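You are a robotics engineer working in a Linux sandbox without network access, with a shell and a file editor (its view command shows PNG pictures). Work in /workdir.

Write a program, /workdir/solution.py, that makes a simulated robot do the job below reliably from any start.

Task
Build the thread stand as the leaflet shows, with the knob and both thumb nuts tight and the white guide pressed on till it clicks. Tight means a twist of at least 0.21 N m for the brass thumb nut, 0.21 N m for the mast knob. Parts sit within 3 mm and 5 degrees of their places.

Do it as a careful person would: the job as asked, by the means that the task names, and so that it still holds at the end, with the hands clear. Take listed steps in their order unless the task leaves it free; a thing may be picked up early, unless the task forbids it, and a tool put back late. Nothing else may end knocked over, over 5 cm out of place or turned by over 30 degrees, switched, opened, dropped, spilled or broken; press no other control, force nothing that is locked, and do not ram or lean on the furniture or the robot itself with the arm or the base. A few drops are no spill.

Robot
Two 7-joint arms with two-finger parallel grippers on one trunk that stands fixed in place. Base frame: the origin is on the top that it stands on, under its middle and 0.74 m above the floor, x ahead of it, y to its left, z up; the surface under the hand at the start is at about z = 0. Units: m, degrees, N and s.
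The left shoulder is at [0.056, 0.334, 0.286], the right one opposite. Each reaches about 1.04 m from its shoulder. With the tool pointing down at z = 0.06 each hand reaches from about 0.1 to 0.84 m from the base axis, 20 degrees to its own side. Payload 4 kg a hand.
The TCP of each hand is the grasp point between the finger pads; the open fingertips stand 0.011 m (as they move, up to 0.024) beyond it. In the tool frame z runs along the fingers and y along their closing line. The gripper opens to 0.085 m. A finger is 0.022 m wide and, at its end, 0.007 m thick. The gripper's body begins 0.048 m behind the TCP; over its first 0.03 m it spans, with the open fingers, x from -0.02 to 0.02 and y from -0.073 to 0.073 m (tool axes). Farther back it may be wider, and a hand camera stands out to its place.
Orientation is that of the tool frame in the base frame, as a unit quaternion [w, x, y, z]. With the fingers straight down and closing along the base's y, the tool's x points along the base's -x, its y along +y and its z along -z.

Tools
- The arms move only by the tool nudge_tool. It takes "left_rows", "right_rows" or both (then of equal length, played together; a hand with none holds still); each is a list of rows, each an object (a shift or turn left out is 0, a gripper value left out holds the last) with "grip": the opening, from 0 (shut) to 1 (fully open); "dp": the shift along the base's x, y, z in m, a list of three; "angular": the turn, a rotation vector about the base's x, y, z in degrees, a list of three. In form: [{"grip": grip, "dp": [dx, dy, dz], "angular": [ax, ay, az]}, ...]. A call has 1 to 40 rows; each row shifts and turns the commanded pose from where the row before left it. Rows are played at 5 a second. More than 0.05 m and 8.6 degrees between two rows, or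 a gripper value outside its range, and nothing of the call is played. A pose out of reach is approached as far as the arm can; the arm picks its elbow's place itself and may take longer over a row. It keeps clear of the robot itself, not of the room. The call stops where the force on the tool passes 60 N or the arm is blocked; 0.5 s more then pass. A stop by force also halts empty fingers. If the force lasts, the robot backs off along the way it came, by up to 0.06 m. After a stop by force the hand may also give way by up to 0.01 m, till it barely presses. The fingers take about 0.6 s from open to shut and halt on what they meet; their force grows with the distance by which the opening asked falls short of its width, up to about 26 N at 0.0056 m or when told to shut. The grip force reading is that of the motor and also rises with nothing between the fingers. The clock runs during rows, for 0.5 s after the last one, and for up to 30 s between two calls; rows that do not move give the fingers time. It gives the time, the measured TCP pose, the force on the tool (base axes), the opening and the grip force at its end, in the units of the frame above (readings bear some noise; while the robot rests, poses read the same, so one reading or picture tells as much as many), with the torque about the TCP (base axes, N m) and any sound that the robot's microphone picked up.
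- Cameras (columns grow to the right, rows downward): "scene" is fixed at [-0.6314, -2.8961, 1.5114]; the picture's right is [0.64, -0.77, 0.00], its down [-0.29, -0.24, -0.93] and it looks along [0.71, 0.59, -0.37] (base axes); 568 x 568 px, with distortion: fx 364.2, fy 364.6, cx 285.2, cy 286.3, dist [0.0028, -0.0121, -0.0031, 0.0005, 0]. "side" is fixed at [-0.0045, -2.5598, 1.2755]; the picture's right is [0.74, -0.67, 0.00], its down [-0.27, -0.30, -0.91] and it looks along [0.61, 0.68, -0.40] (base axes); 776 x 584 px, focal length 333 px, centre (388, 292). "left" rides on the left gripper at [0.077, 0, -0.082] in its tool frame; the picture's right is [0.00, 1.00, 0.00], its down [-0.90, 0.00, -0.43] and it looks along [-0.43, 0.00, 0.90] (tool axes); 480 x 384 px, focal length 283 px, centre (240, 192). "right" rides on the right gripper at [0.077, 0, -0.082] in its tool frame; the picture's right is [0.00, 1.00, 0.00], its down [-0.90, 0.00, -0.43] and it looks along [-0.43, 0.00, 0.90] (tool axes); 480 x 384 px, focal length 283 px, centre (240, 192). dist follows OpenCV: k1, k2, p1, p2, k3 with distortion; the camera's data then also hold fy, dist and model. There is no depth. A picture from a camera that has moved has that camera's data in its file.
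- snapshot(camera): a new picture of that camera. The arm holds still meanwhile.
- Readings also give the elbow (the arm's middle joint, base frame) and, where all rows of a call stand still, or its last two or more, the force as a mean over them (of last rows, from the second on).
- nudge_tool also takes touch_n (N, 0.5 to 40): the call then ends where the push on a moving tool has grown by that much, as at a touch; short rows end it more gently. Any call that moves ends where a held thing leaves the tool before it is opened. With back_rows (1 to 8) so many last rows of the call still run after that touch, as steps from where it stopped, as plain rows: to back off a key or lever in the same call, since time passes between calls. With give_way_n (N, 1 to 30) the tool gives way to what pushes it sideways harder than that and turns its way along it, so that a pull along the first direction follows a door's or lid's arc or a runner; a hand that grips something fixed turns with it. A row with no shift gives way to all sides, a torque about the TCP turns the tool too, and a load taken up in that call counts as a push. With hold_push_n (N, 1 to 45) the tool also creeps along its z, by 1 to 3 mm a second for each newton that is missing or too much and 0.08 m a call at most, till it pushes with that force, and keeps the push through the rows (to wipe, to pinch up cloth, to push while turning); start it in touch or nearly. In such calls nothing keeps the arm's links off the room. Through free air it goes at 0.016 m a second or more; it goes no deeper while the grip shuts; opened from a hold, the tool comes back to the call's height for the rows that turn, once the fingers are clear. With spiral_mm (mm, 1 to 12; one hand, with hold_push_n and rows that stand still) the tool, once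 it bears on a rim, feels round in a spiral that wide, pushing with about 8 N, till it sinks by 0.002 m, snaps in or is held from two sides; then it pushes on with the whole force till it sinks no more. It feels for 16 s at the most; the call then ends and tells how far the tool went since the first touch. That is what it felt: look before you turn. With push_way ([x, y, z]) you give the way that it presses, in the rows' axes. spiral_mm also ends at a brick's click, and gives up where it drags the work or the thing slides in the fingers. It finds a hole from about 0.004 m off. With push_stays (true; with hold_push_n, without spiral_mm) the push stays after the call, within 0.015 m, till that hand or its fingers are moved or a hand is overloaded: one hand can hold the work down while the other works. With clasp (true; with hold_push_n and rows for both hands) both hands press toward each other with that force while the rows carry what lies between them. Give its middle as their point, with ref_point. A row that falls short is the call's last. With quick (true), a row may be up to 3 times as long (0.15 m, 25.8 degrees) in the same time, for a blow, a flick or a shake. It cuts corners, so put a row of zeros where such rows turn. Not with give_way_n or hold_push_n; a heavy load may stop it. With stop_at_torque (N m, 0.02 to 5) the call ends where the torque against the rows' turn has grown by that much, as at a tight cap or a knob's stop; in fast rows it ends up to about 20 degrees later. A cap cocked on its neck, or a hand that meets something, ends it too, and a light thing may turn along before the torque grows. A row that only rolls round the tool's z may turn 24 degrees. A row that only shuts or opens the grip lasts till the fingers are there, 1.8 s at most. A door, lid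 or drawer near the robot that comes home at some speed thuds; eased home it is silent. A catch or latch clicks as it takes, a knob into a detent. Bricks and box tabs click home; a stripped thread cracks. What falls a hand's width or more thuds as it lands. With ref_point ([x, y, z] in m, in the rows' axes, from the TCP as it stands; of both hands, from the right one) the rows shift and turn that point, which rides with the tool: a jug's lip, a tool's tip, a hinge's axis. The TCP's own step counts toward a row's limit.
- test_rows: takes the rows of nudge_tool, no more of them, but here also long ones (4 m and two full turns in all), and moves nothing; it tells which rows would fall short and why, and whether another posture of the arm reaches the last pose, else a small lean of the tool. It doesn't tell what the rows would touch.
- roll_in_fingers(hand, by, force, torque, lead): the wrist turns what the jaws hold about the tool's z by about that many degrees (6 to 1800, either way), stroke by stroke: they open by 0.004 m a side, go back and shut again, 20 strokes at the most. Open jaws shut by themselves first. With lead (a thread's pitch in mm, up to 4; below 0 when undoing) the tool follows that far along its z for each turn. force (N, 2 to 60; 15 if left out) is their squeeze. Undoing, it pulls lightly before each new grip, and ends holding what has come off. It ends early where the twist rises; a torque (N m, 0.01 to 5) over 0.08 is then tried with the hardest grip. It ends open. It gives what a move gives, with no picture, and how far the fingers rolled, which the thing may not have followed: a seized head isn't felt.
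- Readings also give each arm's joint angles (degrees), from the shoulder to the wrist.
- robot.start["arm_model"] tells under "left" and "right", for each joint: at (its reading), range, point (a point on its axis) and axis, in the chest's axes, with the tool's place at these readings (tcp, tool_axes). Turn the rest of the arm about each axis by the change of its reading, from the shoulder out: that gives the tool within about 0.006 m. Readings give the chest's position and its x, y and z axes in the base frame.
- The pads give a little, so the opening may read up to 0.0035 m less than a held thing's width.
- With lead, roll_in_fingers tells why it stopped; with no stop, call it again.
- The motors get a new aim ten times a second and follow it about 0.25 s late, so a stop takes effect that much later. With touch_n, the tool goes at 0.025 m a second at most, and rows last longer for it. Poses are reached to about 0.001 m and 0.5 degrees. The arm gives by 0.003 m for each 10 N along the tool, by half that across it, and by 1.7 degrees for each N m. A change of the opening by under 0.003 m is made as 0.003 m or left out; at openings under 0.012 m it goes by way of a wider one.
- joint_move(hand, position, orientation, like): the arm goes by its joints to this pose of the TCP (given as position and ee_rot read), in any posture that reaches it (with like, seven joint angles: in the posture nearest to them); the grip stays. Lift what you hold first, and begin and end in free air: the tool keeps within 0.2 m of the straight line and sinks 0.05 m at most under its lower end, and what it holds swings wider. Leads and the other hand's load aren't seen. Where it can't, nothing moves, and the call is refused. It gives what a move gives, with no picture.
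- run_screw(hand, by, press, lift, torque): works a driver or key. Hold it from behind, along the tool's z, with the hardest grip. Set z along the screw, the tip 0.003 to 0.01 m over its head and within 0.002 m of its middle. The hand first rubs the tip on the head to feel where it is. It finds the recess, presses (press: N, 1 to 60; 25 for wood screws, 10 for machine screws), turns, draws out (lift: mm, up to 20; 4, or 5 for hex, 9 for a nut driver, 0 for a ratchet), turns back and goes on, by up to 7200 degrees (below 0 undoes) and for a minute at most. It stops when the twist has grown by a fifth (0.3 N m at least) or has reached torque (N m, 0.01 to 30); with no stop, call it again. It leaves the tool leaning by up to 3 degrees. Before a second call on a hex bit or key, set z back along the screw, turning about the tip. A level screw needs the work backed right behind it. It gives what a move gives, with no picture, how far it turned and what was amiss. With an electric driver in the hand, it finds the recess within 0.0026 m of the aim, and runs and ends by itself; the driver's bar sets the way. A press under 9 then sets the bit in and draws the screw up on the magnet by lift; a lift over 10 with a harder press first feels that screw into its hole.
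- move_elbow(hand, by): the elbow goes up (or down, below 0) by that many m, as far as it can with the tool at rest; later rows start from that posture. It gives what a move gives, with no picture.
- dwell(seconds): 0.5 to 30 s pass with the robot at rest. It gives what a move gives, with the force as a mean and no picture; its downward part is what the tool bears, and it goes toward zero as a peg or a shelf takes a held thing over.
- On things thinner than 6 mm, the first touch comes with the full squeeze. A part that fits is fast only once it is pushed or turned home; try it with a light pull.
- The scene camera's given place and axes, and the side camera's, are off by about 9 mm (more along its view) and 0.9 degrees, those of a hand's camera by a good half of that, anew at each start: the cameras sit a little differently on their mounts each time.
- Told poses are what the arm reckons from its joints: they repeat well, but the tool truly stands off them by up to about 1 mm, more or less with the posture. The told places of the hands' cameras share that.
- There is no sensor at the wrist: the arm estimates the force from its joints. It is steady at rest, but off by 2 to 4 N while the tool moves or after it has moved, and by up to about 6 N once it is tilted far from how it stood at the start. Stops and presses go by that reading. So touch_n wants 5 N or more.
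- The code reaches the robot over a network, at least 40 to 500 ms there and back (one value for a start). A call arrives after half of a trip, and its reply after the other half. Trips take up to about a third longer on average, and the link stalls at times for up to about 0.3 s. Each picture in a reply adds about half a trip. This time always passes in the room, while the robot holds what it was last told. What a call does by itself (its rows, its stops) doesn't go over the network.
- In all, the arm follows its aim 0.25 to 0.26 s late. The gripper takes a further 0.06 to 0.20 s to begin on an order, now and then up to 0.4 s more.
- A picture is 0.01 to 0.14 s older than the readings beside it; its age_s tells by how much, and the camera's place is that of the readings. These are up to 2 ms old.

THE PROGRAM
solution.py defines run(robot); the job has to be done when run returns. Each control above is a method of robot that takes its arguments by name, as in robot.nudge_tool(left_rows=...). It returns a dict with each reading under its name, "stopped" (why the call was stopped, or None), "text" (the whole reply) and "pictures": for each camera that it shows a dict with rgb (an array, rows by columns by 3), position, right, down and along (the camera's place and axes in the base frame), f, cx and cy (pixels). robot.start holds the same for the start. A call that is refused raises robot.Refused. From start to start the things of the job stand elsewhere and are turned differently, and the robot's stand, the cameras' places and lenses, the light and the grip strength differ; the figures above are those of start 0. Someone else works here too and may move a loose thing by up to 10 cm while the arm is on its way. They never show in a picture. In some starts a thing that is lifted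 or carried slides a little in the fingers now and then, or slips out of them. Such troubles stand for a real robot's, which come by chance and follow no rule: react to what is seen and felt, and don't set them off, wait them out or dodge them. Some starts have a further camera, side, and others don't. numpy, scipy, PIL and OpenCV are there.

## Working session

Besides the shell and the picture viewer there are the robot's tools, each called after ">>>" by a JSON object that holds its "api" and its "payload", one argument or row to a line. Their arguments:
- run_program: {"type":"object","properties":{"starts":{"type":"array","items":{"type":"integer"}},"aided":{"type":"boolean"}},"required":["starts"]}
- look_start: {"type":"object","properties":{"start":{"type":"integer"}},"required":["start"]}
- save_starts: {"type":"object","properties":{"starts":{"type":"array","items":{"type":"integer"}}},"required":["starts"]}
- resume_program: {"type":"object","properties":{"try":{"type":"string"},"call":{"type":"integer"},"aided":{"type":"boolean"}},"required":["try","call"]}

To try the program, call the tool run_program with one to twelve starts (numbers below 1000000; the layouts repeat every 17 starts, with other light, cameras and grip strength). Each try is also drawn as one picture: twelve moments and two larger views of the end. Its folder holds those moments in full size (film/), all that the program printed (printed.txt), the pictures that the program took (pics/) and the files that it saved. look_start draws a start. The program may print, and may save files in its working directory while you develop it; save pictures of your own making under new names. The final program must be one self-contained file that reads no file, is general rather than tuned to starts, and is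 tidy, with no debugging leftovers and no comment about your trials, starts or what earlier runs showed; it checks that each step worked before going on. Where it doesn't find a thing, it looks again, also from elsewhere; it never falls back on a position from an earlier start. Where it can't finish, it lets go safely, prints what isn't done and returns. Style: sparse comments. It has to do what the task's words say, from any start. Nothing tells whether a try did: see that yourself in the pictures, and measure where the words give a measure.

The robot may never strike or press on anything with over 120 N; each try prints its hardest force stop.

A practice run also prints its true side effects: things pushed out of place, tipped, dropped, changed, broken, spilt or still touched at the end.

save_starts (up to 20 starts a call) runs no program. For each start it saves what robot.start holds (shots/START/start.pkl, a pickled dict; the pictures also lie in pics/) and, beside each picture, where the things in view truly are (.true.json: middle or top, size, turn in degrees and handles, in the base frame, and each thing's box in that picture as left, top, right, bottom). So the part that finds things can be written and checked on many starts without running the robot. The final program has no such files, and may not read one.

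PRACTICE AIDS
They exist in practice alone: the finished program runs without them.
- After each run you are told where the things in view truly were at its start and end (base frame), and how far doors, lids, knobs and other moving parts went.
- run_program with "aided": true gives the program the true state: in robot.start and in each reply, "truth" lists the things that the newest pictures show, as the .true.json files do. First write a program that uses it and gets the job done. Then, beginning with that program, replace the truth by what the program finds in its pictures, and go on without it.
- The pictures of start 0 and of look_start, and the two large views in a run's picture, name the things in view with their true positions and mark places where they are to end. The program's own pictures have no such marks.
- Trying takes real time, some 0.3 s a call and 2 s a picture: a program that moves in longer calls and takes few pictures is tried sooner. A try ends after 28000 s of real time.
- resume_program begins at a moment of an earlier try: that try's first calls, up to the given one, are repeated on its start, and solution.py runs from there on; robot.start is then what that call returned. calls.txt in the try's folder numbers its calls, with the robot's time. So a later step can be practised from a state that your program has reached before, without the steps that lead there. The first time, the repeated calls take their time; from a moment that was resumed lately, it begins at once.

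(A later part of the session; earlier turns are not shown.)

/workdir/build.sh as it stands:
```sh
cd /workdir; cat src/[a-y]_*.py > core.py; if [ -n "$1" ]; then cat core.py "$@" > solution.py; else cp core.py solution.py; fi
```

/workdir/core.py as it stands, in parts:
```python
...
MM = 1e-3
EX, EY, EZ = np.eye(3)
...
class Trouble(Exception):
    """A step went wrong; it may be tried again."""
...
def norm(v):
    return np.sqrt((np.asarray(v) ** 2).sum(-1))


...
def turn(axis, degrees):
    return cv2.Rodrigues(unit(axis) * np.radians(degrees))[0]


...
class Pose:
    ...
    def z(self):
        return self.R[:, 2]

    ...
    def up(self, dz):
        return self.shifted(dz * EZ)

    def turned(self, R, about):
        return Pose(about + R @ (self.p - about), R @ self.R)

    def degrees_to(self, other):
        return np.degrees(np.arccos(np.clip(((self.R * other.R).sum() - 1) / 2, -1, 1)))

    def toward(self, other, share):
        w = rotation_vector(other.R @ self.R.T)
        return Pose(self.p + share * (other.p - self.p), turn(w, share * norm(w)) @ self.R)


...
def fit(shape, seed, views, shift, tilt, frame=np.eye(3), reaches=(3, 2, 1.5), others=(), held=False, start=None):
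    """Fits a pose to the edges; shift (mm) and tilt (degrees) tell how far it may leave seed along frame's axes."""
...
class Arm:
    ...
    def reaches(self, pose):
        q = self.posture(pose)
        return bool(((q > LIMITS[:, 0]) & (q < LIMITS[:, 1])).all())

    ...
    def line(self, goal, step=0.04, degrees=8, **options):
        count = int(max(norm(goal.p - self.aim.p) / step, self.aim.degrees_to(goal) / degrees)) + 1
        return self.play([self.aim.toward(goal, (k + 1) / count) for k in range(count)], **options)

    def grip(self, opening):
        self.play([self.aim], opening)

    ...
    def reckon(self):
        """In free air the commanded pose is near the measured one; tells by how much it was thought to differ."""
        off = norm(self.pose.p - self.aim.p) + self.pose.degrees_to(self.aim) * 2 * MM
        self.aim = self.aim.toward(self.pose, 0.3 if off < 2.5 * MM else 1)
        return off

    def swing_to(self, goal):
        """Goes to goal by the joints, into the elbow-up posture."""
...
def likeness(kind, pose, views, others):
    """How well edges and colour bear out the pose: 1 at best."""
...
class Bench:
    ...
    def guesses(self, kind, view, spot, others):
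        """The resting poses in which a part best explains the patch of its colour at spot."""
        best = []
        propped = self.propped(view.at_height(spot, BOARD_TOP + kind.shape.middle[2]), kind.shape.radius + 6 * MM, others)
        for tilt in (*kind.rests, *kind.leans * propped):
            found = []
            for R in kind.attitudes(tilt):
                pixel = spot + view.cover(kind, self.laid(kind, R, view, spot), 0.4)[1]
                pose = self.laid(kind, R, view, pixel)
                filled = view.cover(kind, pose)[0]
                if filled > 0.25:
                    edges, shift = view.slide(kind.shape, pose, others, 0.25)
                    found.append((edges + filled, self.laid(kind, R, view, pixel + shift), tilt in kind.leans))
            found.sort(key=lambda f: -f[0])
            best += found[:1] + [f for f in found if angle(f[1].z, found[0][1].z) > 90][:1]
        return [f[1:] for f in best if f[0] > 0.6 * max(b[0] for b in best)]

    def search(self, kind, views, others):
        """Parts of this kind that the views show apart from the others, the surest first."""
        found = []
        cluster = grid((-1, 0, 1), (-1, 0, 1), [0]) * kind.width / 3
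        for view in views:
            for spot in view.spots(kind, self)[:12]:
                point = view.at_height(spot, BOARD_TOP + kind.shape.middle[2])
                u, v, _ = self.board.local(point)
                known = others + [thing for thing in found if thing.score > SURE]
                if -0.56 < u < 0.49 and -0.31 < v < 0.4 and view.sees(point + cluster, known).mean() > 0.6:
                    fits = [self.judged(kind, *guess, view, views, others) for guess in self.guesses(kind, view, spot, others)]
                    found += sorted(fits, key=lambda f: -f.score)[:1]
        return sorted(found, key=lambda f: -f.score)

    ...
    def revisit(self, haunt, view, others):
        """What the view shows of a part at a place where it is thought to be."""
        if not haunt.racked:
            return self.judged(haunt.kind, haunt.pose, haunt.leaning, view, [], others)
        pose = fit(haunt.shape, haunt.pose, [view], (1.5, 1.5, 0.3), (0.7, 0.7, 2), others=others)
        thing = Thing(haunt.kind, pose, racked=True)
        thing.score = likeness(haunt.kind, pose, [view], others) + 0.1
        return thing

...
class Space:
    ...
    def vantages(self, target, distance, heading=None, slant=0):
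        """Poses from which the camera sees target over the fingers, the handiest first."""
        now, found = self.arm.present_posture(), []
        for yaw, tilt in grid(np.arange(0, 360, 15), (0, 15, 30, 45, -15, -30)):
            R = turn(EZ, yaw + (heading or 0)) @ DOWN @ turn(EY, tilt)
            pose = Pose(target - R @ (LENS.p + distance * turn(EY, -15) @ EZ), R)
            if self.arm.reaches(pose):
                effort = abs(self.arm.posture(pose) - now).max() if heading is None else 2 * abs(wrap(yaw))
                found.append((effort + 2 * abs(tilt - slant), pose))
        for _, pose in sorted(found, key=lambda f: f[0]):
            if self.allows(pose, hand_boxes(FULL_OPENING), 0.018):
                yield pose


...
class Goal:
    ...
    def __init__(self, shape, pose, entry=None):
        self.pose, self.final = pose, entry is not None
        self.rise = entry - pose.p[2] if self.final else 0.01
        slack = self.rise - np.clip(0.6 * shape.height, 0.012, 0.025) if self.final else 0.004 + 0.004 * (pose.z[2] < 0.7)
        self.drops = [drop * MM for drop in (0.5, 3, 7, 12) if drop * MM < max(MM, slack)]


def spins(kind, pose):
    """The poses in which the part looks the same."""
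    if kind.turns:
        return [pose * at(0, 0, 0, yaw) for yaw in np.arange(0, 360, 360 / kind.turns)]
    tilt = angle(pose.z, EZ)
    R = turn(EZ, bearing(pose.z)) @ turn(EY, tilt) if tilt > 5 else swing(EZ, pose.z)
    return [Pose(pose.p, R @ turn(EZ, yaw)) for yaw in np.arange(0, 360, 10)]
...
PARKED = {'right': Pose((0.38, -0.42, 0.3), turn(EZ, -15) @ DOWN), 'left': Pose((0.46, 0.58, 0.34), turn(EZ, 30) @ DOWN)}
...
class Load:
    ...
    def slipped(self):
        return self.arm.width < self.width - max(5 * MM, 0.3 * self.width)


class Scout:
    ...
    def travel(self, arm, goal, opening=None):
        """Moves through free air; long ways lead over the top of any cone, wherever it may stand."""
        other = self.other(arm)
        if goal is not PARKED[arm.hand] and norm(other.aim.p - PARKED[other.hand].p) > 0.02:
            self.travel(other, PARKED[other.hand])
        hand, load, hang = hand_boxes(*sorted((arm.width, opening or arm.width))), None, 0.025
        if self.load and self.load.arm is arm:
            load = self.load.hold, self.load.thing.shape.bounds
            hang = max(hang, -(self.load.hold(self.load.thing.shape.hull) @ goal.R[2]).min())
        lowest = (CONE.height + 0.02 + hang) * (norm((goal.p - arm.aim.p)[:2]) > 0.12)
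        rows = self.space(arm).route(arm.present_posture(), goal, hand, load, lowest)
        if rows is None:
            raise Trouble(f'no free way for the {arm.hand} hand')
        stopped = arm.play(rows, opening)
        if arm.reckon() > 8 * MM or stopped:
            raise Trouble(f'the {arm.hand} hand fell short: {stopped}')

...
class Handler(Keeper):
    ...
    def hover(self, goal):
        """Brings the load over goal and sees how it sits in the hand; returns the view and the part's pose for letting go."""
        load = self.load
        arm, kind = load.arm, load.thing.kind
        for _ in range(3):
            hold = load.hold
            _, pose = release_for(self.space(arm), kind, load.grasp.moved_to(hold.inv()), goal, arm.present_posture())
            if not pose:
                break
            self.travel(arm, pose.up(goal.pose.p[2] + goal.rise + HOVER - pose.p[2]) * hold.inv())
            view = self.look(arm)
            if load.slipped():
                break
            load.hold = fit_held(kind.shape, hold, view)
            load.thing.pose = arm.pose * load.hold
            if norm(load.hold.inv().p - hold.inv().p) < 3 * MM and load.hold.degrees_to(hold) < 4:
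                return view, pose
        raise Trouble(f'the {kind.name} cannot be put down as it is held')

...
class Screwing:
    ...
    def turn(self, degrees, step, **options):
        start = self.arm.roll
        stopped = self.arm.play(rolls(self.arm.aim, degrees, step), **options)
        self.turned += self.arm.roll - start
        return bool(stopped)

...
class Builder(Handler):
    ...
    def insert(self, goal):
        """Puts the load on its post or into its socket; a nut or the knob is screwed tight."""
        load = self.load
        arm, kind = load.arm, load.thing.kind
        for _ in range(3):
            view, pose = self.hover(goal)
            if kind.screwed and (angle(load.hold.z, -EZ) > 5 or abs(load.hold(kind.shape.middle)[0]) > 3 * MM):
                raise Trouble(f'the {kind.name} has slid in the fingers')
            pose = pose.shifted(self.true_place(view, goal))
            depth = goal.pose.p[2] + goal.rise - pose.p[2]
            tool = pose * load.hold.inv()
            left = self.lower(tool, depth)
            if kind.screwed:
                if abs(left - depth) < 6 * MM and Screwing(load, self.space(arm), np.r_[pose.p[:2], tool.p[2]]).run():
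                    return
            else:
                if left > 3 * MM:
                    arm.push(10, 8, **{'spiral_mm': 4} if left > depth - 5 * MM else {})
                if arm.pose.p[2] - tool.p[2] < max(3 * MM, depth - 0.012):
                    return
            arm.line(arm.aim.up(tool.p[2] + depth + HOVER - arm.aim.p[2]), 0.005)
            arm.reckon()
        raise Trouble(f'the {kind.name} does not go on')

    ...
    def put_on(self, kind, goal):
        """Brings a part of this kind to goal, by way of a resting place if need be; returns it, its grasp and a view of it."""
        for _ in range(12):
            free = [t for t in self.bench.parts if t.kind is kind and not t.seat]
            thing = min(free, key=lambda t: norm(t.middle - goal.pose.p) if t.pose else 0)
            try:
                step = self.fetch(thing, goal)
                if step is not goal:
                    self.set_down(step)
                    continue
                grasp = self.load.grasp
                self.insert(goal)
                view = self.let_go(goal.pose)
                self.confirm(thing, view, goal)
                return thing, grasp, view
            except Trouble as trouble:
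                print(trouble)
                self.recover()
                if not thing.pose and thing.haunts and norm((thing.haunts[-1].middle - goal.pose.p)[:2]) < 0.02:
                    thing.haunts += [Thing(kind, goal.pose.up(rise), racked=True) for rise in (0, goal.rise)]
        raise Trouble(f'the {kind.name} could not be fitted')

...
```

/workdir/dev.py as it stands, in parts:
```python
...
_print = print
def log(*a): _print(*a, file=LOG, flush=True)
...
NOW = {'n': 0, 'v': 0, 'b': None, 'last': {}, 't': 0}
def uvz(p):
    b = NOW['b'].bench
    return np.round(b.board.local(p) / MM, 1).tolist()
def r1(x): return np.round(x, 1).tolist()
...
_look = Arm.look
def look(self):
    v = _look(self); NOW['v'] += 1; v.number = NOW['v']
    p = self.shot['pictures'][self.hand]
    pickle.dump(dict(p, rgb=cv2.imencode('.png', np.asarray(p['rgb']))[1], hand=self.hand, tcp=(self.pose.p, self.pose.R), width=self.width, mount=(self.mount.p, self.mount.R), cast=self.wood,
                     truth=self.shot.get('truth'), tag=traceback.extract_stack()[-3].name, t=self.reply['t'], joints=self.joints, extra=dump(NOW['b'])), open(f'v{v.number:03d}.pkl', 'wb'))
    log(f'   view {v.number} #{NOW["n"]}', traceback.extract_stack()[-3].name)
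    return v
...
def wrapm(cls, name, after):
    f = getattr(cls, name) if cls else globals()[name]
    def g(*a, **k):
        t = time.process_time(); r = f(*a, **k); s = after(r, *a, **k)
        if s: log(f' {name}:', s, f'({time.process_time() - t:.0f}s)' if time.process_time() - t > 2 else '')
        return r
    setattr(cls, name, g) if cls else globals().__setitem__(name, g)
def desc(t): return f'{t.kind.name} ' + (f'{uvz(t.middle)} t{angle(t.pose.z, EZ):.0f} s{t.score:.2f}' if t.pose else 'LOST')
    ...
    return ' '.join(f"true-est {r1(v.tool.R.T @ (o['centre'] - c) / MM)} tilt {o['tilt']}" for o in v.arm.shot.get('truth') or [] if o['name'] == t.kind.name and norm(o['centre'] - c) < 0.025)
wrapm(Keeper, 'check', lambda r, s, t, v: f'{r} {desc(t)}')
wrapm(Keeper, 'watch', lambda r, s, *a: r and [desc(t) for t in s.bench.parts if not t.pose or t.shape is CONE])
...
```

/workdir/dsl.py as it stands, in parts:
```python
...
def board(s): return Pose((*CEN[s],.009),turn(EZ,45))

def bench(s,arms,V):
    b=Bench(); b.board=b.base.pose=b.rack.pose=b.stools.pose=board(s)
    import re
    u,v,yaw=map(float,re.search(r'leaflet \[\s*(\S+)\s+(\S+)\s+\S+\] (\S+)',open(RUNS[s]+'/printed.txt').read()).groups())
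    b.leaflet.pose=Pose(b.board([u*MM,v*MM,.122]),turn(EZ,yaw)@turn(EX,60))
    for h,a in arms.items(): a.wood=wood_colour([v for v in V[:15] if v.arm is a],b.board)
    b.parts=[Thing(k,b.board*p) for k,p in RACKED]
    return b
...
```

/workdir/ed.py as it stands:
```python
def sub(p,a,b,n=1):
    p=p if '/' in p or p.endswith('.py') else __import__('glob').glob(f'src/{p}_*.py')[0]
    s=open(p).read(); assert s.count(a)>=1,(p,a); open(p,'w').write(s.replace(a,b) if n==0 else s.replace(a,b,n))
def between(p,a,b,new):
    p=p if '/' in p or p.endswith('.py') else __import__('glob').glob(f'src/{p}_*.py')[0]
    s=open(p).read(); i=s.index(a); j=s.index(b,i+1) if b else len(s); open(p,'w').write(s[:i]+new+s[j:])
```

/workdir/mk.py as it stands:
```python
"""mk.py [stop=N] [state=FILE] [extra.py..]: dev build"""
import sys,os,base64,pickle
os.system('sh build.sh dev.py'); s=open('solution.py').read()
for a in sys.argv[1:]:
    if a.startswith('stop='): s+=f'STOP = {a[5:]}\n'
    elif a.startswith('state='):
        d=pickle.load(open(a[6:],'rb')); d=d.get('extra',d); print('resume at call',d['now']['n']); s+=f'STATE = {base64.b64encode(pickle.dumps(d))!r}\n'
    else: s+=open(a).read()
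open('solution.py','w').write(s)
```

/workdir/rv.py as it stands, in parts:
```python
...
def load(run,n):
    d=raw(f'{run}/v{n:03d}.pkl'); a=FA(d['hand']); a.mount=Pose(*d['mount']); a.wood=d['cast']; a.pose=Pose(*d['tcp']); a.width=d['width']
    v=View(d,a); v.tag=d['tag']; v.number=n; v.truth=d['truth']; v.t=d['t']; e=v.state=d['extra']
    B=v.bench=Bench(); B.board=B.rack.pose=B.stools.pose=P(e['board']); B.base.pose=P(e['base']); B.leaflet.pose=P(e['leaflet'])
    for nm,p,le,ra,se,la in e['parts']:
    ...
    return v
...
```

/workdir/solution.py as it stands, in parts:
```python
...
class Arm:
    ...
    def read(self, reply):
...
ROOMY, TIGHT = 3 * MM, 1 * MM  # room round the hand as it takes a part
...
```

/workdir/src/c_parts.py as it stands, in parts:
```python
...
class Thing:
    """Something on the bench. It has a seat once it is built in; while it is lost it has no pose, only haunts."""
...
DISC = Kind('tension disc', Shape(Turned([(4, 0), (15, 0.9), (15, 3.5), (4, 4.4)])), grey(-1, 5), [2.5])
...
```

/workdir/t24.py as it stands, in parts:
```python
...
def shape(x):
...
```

```bash
cd /workdir && cat src/d_view.py
```

```text
# ---------------------------------------------------------------- pictures

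def sample(image, uv):
    flat = uv.reshape(len(uv), -1, 2).astype(np.float32)
    values = cv2.remap(image, flat, None, cv2.INTER_CUBIC, borderMode=cv2.BORDER_REPLICATE)
    return values.reshape(uv.shape[:-1] + image.shape[2:])


def robust_step(J, r, weight, scale, offset, sigma):
    """One Gauss-Newton step under a Cauchy loss and a Gaussian prior."""
    x = np.zeros(len(sigma))
    for _ in range(6):
        Jw = J.T * weight / (1 + ((r - J @ x) / scale) ** 2)
        x = np.linalg.solve(Jw @ J + np.diag(sigma ** -2.0), Jw @ r - offset / sigma ** 2)
    return x


class View:
    def __init__(self, picture, arm):
        self.arm, self.tool, self.width = arm, arm.pose, arm.width
        self.rgb, self.f = np.asarray(picture['rgb']), picture['f']
        self.centre = np.array([picture['cx'], picture['cy']]) - 0.5
        U, _, V = np.linalg.svd(np.column_stack([picture[k] for k in ('right', 'down', 'along')]))
        self.told = Pose(picture['position'], U @ V)
        self.image = cv2.GaussianBlur(16 * np.sqrt(self.rgb.astype(np.float32) + 8), (0, 0), 0.7)
        gx, gy = (cv2.Scharr(self.image, -1, *d, scale=1 / 32) for d in ((1, 0), (0, 1)))
        xx, yy, xy = (gx * gx).sum(2), (gy * gy).sum(2), (gx * gy).sum(2)
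        self.grain = np.sqrt(np.percentile(xx + yy, 40))
        self.lie = np.dstack([xx - yy, 2 * xy]) / (xx + yy + (2.5 * self.grain) ** 2)[..., None]
        logs = np.log(cv2.GaussianBlur(self.rgb.astype(np.float32), (0, 0), 0.9) + 4)
        self.colour = logs - logs[..., 1:2] * np.float32([1, 0, 1])
        self.colour = self.colour[..., [0, 2, 1]]
        self.remount()
        self.mask_fingers()

    def project(self, P):
        q = self.camera.local(P)
        return self.f * q[..., :2] / q[..., 2:].clip(0.01) + self.centre

    def ray(self, uv):
        d = (np.asarray(uv) - self.centre) / self.f
        return unit(np.concatenate([d, np.ones_like(d[..., :1])], -1)) @ self.camera.R.T

    def at_height(self, uv, z):
        d, eye = self.ray(uv), self.camera.p
        return eye + d * (z - eye[2]) / d[..., 2:].clip(max=-0.05)

    def remount(self):
        self.camera = self.told * self.arm.mount

    def mask_fingers(self):
        self.free = np.zeros(self.rgb.shape[:2], np.uint8)
        self.free[3:-3, 3:-3] = 1
        for corners in Boxes(fingers(self.width, self.width)).corners:
            hull = cv2.convexHull(np.round(self.project(self.tool(corners))).astype(np.int32))
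            cv2.fillConvexPoly(self.free, hull, 0)
        self.free = cv2.erode(self.free, np.ones((5, 5), np.uint8))

    def pick(self, image, uv):
        pixel = np.round(uv).astype(int)
        return image[pixel[..., 1].clip(0, image.shape[0] - 1), pixel[..., 0].clip(0, image.shape[1] - 1)]

    def sees(self, P, others=()):
        seen = self.pick(self.free, self.project(P)) > 0
        if seen.any() and others:
            eye = self.camera.p
            middles = np.array([thing.middle for thing in others]) - eye
            misses = (middles ** 2).sum(1) - ((unit(P[seen] - eye) @ middles.T) ** 2).max(0)
            for thing, miss in zip(others, misses):
                if miss < thing.shape.radius ** 2:
                    seen &= ~thing.shape.hides(thing.pose.local(P), thing.pose.local(eye))
        return seen

    def hull(self, shape, pose):
        return cv2.convexHull(self.project(pose(shape.hull)).astype(np.float32))[:, 0]

    def outline(self, shape, pose, others=(), held=False):
        """The visible edges: their points, pixels and image normals, and the share that is in sight."""
        eye = self.camera.p
        spacing = max(2 * norm(eye - pose(shape.middle)) / self.f, shape.radius / 30)
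        P, T, N = shape.outline(pose.local(eye), spacing)
        P, T = pose(P), T @ pose.R.T
        seen = (abs(self.project(P) - self.centre) < self.centre - 3).all(1) if held else self.sees(P, others)
        if shape is BARE_PLATE:
            seen &= N.any(1)
        P, T = P[seen], T[seen]
        uv = self.project(P)
        return P, uv, unit(self.project(P + 1e-4 * T) - uv)[:, ::-1] * [1, -1], seen.sum() / max(1, len(seen))

    def agreement(self, uv, n):
        """How well the picture's edges lie along these: 1 at best, about 0 by chance. Rare directions count more."""
        twice = np.c_[n[:, 0] ** 2 - n[:, 1] ** 2, 2 * n[:, 0] * n[:, 1]]
        weight = 1.1 - twice @ twice.sum(0) / max(1, len(n))
        return (self.pick(self.lie, uv) * twice).sum(-1) @ weight / (weight.sum() + 1e-9)

    def slide(self, shape, pose, others, span, held=False):
        """The best agreement as the outline slides by up to span times its size, and that shift."""
        _, uv, n, _ = self.outline(shape, pose, others, held)
        if len(uv) < 8:
            return 0, np.zeros(2)
        reach = min(16, round(span * self.size(shape, pose.p)))
        shifts = grid(*[np.arange(-reach, reach + 1, 1 + reach // 7)] * 2)
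        few = slice(None, None, 1 + len(uv) // 120)
        scores = self.agreement(uv[few] + shifts[:, None], n[few])
        return scores.max(), shifts[scores.argmax()]

    def tinted(self, kind, colour):
        low, high = (kind.tint.T + self.arm.wood).astype(np.float32)
        return (np.minimum(colour - low, high - colour) / np.float32([0.04, 0.04, 0.2]) + 0.5).clip(0, 1).min(-1)

    def size(self, shape, point):
        return self.f * shape.radius / norm(point - self.camera.p)

    def spots(self, kind, bench):
        """The pixels round which the picture has most of this kind's colour; on a ground of that colour, most edges."""
        leaflet = np.round(self.hull(LEAFLET.shape, bench.leaflet.pose)).astype(np.int32)
        tint = self.tinted(kind, self.colour) * cv2.fillConvexPoly(self.free.copy(), leaflet, 0)
        if kind.like_mat:
            ground = bench.floor(self.at_height(np.dstack(np.indices(tint.shape)[::-1]), BOARD_TOP))
            within = cv2.erode(cv2.medianBlur(tint, 5), np.ones((9, 9)))
            edges = norm(cv2.GaussianBlur(self.lie * within[..., None], (0, 0), 4))
            tint = np.where(ground == BOARD_TOP, tint, 3 * edges)
        size = self.size(kind.shape, self.at_height(self.centre, 0.02)) / 2
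        tint = cv2.resize(tint, None, fx=0.5, fy=0.5, interpolation=cv2.INTER_AREA)
        peak = cv2.GaussianBlur(tint, (0, 0), 0.4 * size) - 0.8 * cv2.GaussianBlur(tint, (0, 0), size)
        rows, cols = np.nonzero((peak >= cv2.dilate(peak, np.ones((int(size) | 1,) * 2))) & (peak > 0.09))
        return 2 * np.c_[cols, rows][np.argsort(-peak[rows, cols])] + 0.5

    def cover(self, kind, pose, slide=0):
        """How well the kind's colour fills its silhouette and ends there, at the best shift (in its own sizes)."""
        hull = self.hull(kind.shape, pose)
        hull = np.vstack([hull, hull[:1]])
        arc = np.r_[0, np.cumsum(norm(np.diff(hull, axis=0)))]
        rim = np.column_stack([np.interp(np.arange(24) / 24 * arc[-1], arc, c) for c in hull.T])
        out = unit(np.roll(rim, -1, 0) - np.roll(rim, 1, 0))[:, ::-1] * [1, -1]
        breadth = ((rim - rim.mean(0)) * out).sum(1).min()
        rings = rim + out * breadth * np.array([-0.55, -0.2, 0.25])[:, None, None]
        ticks = np.linspace(-1, 1, 9 if slide else 1) * slide * self.size(kind.shape, pose.p)
        shifts = grid(ticks, ticks)
        uv = rings + shifts[:, None, None]
        free = self.pick(self.free, uv)
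        tint = (self.tinted(kind, self.pick(self.colour, uv)) * free).sum(2) / free.sum(2).clip(12)
        scores = tint @ ([0.2, 0.2, 0] if kind.like_mat else [0.5, 0.5, -0.8]) - 1e-4 * norm(shifts)
        return scores.max(), shifts[scores.argmax()]

    def offsets(self, uv, n, reach, mix):
        """How far along each normal the nearest strong edge lies, and how much it counts."""
        s = np.arange(-reach - 1, reach + 1.01, 0.5)
        line, side = uv[:, None] + s[:, None] * n[:, None], n[:, None, ::-1] * [1, -1]
        profile = sum(sample(self.image, line + k * side) for k in (-1, 0, 1)) @ mix / 3
        slope = norm(profile[:, 2:] - profile[:, :-2])
        before, here, after = slope[:, :-2], slope[:, 1:-1], slope[:, 2:]
        merit = np.sqrt(here) * ((here >= before) & (here > after)) * np.exp(-0.5 * (s[2:-2] / reach) ** 2)
        best = np.arange(len(uv)), merit.argmax(1)
        a, b, c = before[best], here[best], after[best]
        offset = s[2:-2][best[1]] + (0.25 * (a - c) / (a - 2 * b + c - 1e-6)).clip(-0.5, 0.5)
        return offset, (merit[best] > 0) * b ** 2 / (b ** 2 + (3 * self.grain) ** 2)

    def match(self, shape, pose, reach, others=(), held=False):
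        """Edge points, the pixels that each moves per metre, their offsets and their weights."""
        P, uv, n, _ = self.outline(shape, pose, others, held)
        if len(P) < 8:
            return np.zeros((0, 3)), np.zeros((0, 3)), np.zeros(0), np.zeros(0)
        mix = np.array([[1], [-1], [0]]) if shape is BARE_PLATE else np.eye(3)
        offset, weight = self.offsets(uv, n, reach, mix)
        q = self.camera.local(P)
        gain = np.c_[n, -(n * q[:, :2]).sum(1) / q[:, 2]] * self.f / q[:, 2:]
        return P, gain @ self.camera.R.T, offset, weight * min(8, 300 / len(P))


def fit(shape, seed, views, shift, tilt, frame=np.eye(3), reaches=(3, 2, 1.5), others=(), held=False, start=None):
    """Fits a pose to the edges; shift (mm) and tilt (degrees) tell how far it may leave seed along frame's axes."""
    pivot = seed.local(views[0].tool.p) if held else shape.middle
    sigma = np.r_[np.broadcast_to(shift, 3) * MM, np.radians(np.broadcast_to(tilt, 3))] + 1e-7
    pose = start or seed
    for reach in reaches:
        centre = pose(pivot)
        P, gain, r, weight = map(np.concatenate, zip(*[v.match(shape, pose, reach, others, held) for v in views]))
        J = np.c_[gain @ frame, np.cross(P - centre, gain) @ frame]
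        offset = np.r_[(centre - seed(pivot)) @ frame, np.radians(rotation_vector(pose.R @ seed.R.T)) @ frame]
        x = robust_step(J, r, weight, reach / 3, offset, sigma)
        pose = pose.turned(cv2.Rodrigues(frame @ x[3:])[0], centre).shifted(frame @ x[:3])
    return pose


def fit_held(shape, hold, view):
    """How a held part sits in the tool's frame. One view tells no depth, so it is taken to have slid only if it plainly has."""
    tool, seeds = view.tool, []
    slides = grid(np.arange(-9, 10), [0], np.arange(-9, 16)) * MM
    for pitch in range(-21, 22, 3):
        swung = hold.turned(turn(EY, pitch), np.zeros(3))
        P, _, n, _ = view.outline(shape, tool * swung, held=True)
        scores = view.agreement(view.project(P[::2] + (slides @ tool.R.T)[:, None]), n[::2])
        scores -= norm(slides * [25, 0, 10]) + 0.006 * abs(pitch)
        seeds.append((scores.max(), swung.shifted(slides[scores.argmax()])))
    near, far = (fit(shape, tool * seed, [view], (0.6, 0.15, 0.6), (0.3, 1, 0.3), tool.R, held=True)
                 for seed in (hold, max(seeds, key=lambda s: s[0])[1]))
    P, uv, n, _ = view.outline(shape, near, held=True)
    apart = abs(((view.project(far(near.local(P))) - uv) * n).sum(1)).mean()
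    gain = view.agreement(*view.outline(shape, far, held=True)[1:3]) - view.agreement(uv, n)
    return tool.inv() * (far if apart > 1.6 and gain > 0.15 else near)
```

```bash
cd /workdir && python3 - <<'E'
from ed import *
sub('f',"""        return [f[1:] for f in best if f[0] > 0.6 * max(b[0] for b in best)]""",
"""        best += [(score, pose, True) for score, pose, _ in best if propped and (kind.turns or abs(pose.z[2]) < 0.2)]
        return [f[1:] for f in best if f[0] > 0.6 * max(b[0] for b in best)]""")
sub('f',"""                if -0.56 < u < 0.49 and -0.31 < v < 0.4 and view.sees""","""                on_bench = -0.56 < u < 0.49 and -0.31 < v < 0.4 and norm(point[:2]) > 0.09
                if on_bench and view.sees""")
sub('f',"""        pose = fit(haunt.shape, haunt.pose, [view], (1.5, 1.5, 0.3), (0.7, 0.7, 2), others=others)
        thing = Thing(haunt.kind, pose, racked=True)
        thing.score = likeness(haunt.kind, pose, [view], others) + 0.1
""","""        pose = fit(haunt.shape, haunt.pose, [view], (1.5, 1.5, 0.3), 2 if haunt.leaning else (0.7, 0.7, 2), others=others)
        thing = Thing(haunt.kind, pose, haunt.leaning, True)
        thing.score = likeness(haunt.kind, pose, [view], others) + (-0.05 if haunt.leaning else 0.1)
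""")
sub('h','''        self.drops = [drop * MM for drop in (0.5, 3, 7, 12) if drop * MM < max(MM, slack)]
''','''        self.drops = [drop * MM for drop in (0.5, 3, 7, 12) if drop * MM < max(MM, slack)]

    def haunts(self, kind):
        """Where a part that got away here may be: down on its place, or caught at the post's top, upright or cocked."""
        top = self.pose.up(self.rise)
        cocked = [top.up(-3 * MM).turned(turn(turn(EZ, side) @ EX, tilt), top.p)
                  for tilt in (8, 16, 24, 32) for side in np.arange(0, 360, 360 / tilt)]
        return [Thing(kind, pose, pose in cocked, True) for pose in (self.pose, top, *cocked)]
''')
sub('l',"thing.haunts += [Thing(kind, goal.pose.up(rise), racked=True) for rise in (0, goal.rise)]","thing.haunts += goal.haunts(kind)")
sub('l',"""        for _ in range(3):
            view, pose = self.hover(goal)""","""        for last_try in (False, False, True):
            view, pose = self.hover(goal)""")
sub('l',"max(3 * MM, depth - 0.012):","max(3 * MM, depth - (0.006 if last_try else 0.012)):")
between('i',"        stopped = arm.play(rows, opening)","    def look(self","""        way, stopped = [arm.aim, *rows], arm.play(rows, opening)
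        if arm.reckon() > 8 * MM or stopped:
            if load and self.load.slipped():
                raise Trouble(f'the {self.load.thing.kind.name} slipped out')
            arm.retrace(way)
            raise Trouble(f'the {arm.hand} hand fell short: {stopped}')
        if goal is PARKED[arm.hand] and abs(arm.joints[2]) > 60:
            arm.swing_to(goal)

""")
sub('e',"    def grip(self, opening):",'''    def retrace(self, way):
        """Goes back to the start of a way that could not be followed to its end."""
        reached = np.argmin([norm(pose.p - self.aim.p) + pose.degrees_to(self.aim) * 2 * MM for pose in way])
        self.line(way[reached])
        self.reckon()
        self.play([self.aim.toward(way[reached], 0.5), *way[reached::-1]])
        self.reckon()

    def grip(self, opening):''')
sub('g',"            if self.arm.reaches(pose):\n                effort","            if self.arm.reaches(pose) and pose.p[0] > 0.03:\n                effort")
sub('dev.py',"wrapm(Keeper, 'check', lambda r, s, t, v: f'{r} {desc(t)}')","""def true_of(t, v):
    O = [o for o in v.arm.shot.get('truth') or [] if o['name'] == t.kind.name]
    o = t.pose and O and min(O, key=lambda o: norm(o['centre'] - t.middle))
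    return f" | true-est {r1((o['centre'] - t.middle) / MM)} t{o['tilt']}" if o else ''.join(f" | true {uvz(np.array(o['centre']))} t{o['tilt']}" for o in O)
wrapm(Keeper, 'check', lambda r, s, t, v: f'{r} {desc(t)}' + 'L' * bool(t.leaning) + 'R' * bool(t.racked) + true_of(t, v))""")
E
cat > drop.py <<'E'


# dev: forced drops
DROP = {'rng': None, 'armed': False}
_bi = Builder.build_in
def build_in(self, kind, *a):
    if DROP['rng'] is None:
        DROP['rng'] = np.random.default_rng(int(abs(self.bench.board.p[0]) * 1e7) % 100000)
    DROP['armed'] = DROP['rng'].random() < (0.25 if kind is DISC else 0.45)
    _bi(self, kind, *a)
Builder.build_in = build_in
_play = Arm.play
def play(self, poses, opening=None, then=None, **o):
    b = NOW['b']
    if DROP['armed'] and b.load and b.load.arm is self and traceback.extract_stack()[-2].name == 'travel':
        DROP['armed'] = False
        k = min(len(poses) // 2, max(0, int(DROP['rng'].integers(-2, 6))))
        if k: _play(self, poses[:k])
        log('DROP', b.load.thing.kind.name, k, uvz((self.pose * b.load.hold)(b.load.thing.shape.middle)))
        _play(self, [self.aim], min(0.085, self.width + 0.012)); _play(self, [self.aim], 0)
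        return 'dropped'
    return _play(self, poses, opening, then, **o)
Arm.play = play
def print(*a):
    log('!!', *a)
    if str(a[0]).startswith(('Stopped', 'The thread')): _print(str(a[0])[:70])
E
grep -h "slipped\|leaves\|left the" runs/018_start12/log.txt | head -3 | cut -c1-260; grep -B6 "fell short\|slipped" runs/018_start12/log.txt | head -12 | cut -c1-200
sh build.sh; export OMP_NUM_THREADS=1; cat t26.py | head -30; timeout 560 python3 t26.py 9 2>&1 | tail -5 | cut -c1-400
```

```text
   #148 t305.1 l8 [110.4, -56.9, 151.1] F[-1.4, -1.3, 1.1] w0.0 J3,7 -6,18 e0.62  {'stopped': 'row 7 (: the held thing left the tool; the commanded pose is now th', 'heard': 'thud', 'stopped in row': 'the held thing left the tool; the commanded pose is now the
!! the left hand fell short: stopped in row 7 (left hand): the held thing left the tool; the commanded pose is now the measured one
   view 45 #144 take
 pinpoint: [0.8, 0.4, -0.7] 0.8deg like 0.73 
   #145 t300.7 l12 [275.2, -31.8, 36.3] F[0.6, 0.9, 0.4] w28.0 J3,7 -4,32 e0.53 {'touch_n': 9} 
   #146 t301.9 l1 [275.3, -31.8, 36.4] F[0.7, 0.8, 0.7] w13.6 J3,7 -4,32 e0.53  
   #147 t303.2 l4 [275.3, -31.8, 67.1] F[-0.8, -0.2, 1.4] w13.6 J3,7 -4,33 e0.54  
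   #148 t305.1 l8 [110.4, -56.9, 151.1] F[-1.4, -1.3, 1.1] w0.0 J3,7 -6,18 e0.62  {'stopped': 'row 7 (: the held thing left the tool; the commanded pose is now th', 'heard': 'thud', 'stopped in row': 
!! the left hand fell short: stopped in row 7 (left hand): the held thing left the tool; the commanded pose is now the measured one
"""whole build on the kinematic mock with perfect perception"""
from t20 import *
import core as C
class M(mock.Mock):
    def nudge_tool(s,**k):
        h='left' if 'left_rows' in k else 'right'; r=super().nudge_tool(**k)
        w=s.want
        if w and r[h+'_gripper_width']<w and s.hand==h: s.st[h+'_gripper_width']=r[h+'_gripper_width']=w
        if k.get('hold_push_n',0)>20: r['heard']='snap'
        if 'stop_at_torque' in k and 'hold_push_n' not in k:
            s.k+=1
            if s.k>8: r['stopped']='torque'
        return r
class V:
    def __init__(s,arm): s.arm=arm; s.tool=arm.pose
Arm.look=lambda a:V(a)
Keeper.check=lambda s,t,v:True; Keeper.watch=lambda *a:False; Handler.pinpoint=lambda s,t,v:t.pose; C.fit_held=lambda sh,h,v:h
Builder.true_place=lambda *a:np.zeros(3); Builder.seat_in=lambda *a:(1,0)
_sk=[-6,0]*99; Builder.skew=lambda *a:_sk.pop(0)
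_lo=Handler.lower
def lo(s,tool,left):
    if s.load.thing.kind.screwed and left: _lo(s,tool.up(left-.002),0); s.robot.k=0; return left-.002
    return _lo(s,tool,left)
Handler.lower=lo
_d=Space.detour
def det(s,*a):
    t=time.time(); r=_d(s,*a); print(f' D{r and len(r)}({time.time()-t:.0f}s)',end=''); return r
Space.detour=det
_take=Handler.take
def take(s,t,P):
s 9 na guide:r84t90>[ -32 -208] na guide:r116t60>[ -40 -200] ver mast:l74t60>[ -11 -269] humb nut:l69t30>[-140 -120] cork pad:l80t15 cork pad:l67t0 ver mast:r84t60 | robot 839s calls 323 cpu 65s
```

```bash
cd /workdir && python3 - <<'E'
from ed import *
sub('drop.py',"""int(DROP['rng'].integers(-2, 6))))
        if k: _play(self, poses[:k])""","""int(DROP['rng'].integers(-2, 9))))
        _play(self, [self.aim] + poses[:k], None, min(0.085, self.width + 0.012))""")
sub('drop.py',"_play(self, [self.aim], min(0.085, self.width + 0.012)); ","")
E
python3 mk.py drop.py && python3 -c "import ast;ast.parse(open('/workdir/solution.py').read())"
```

```text
(no output)
```

>>> {"api": "save_starts", "payload": {
  "starts": [21,24,31]
}}

```text
shots/21: start.pkl, pics/000_scene.true.json, pics/000_right.true.json, pics/000_left.true.json, pics/000_side.true.json
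shots/24: start.pkl, pics/000_scene.true.json, pics/000_right.true.json, pics/000_left.true.json, pics/000_side.true.json
start 31: the simulator could not run this start; take another
```

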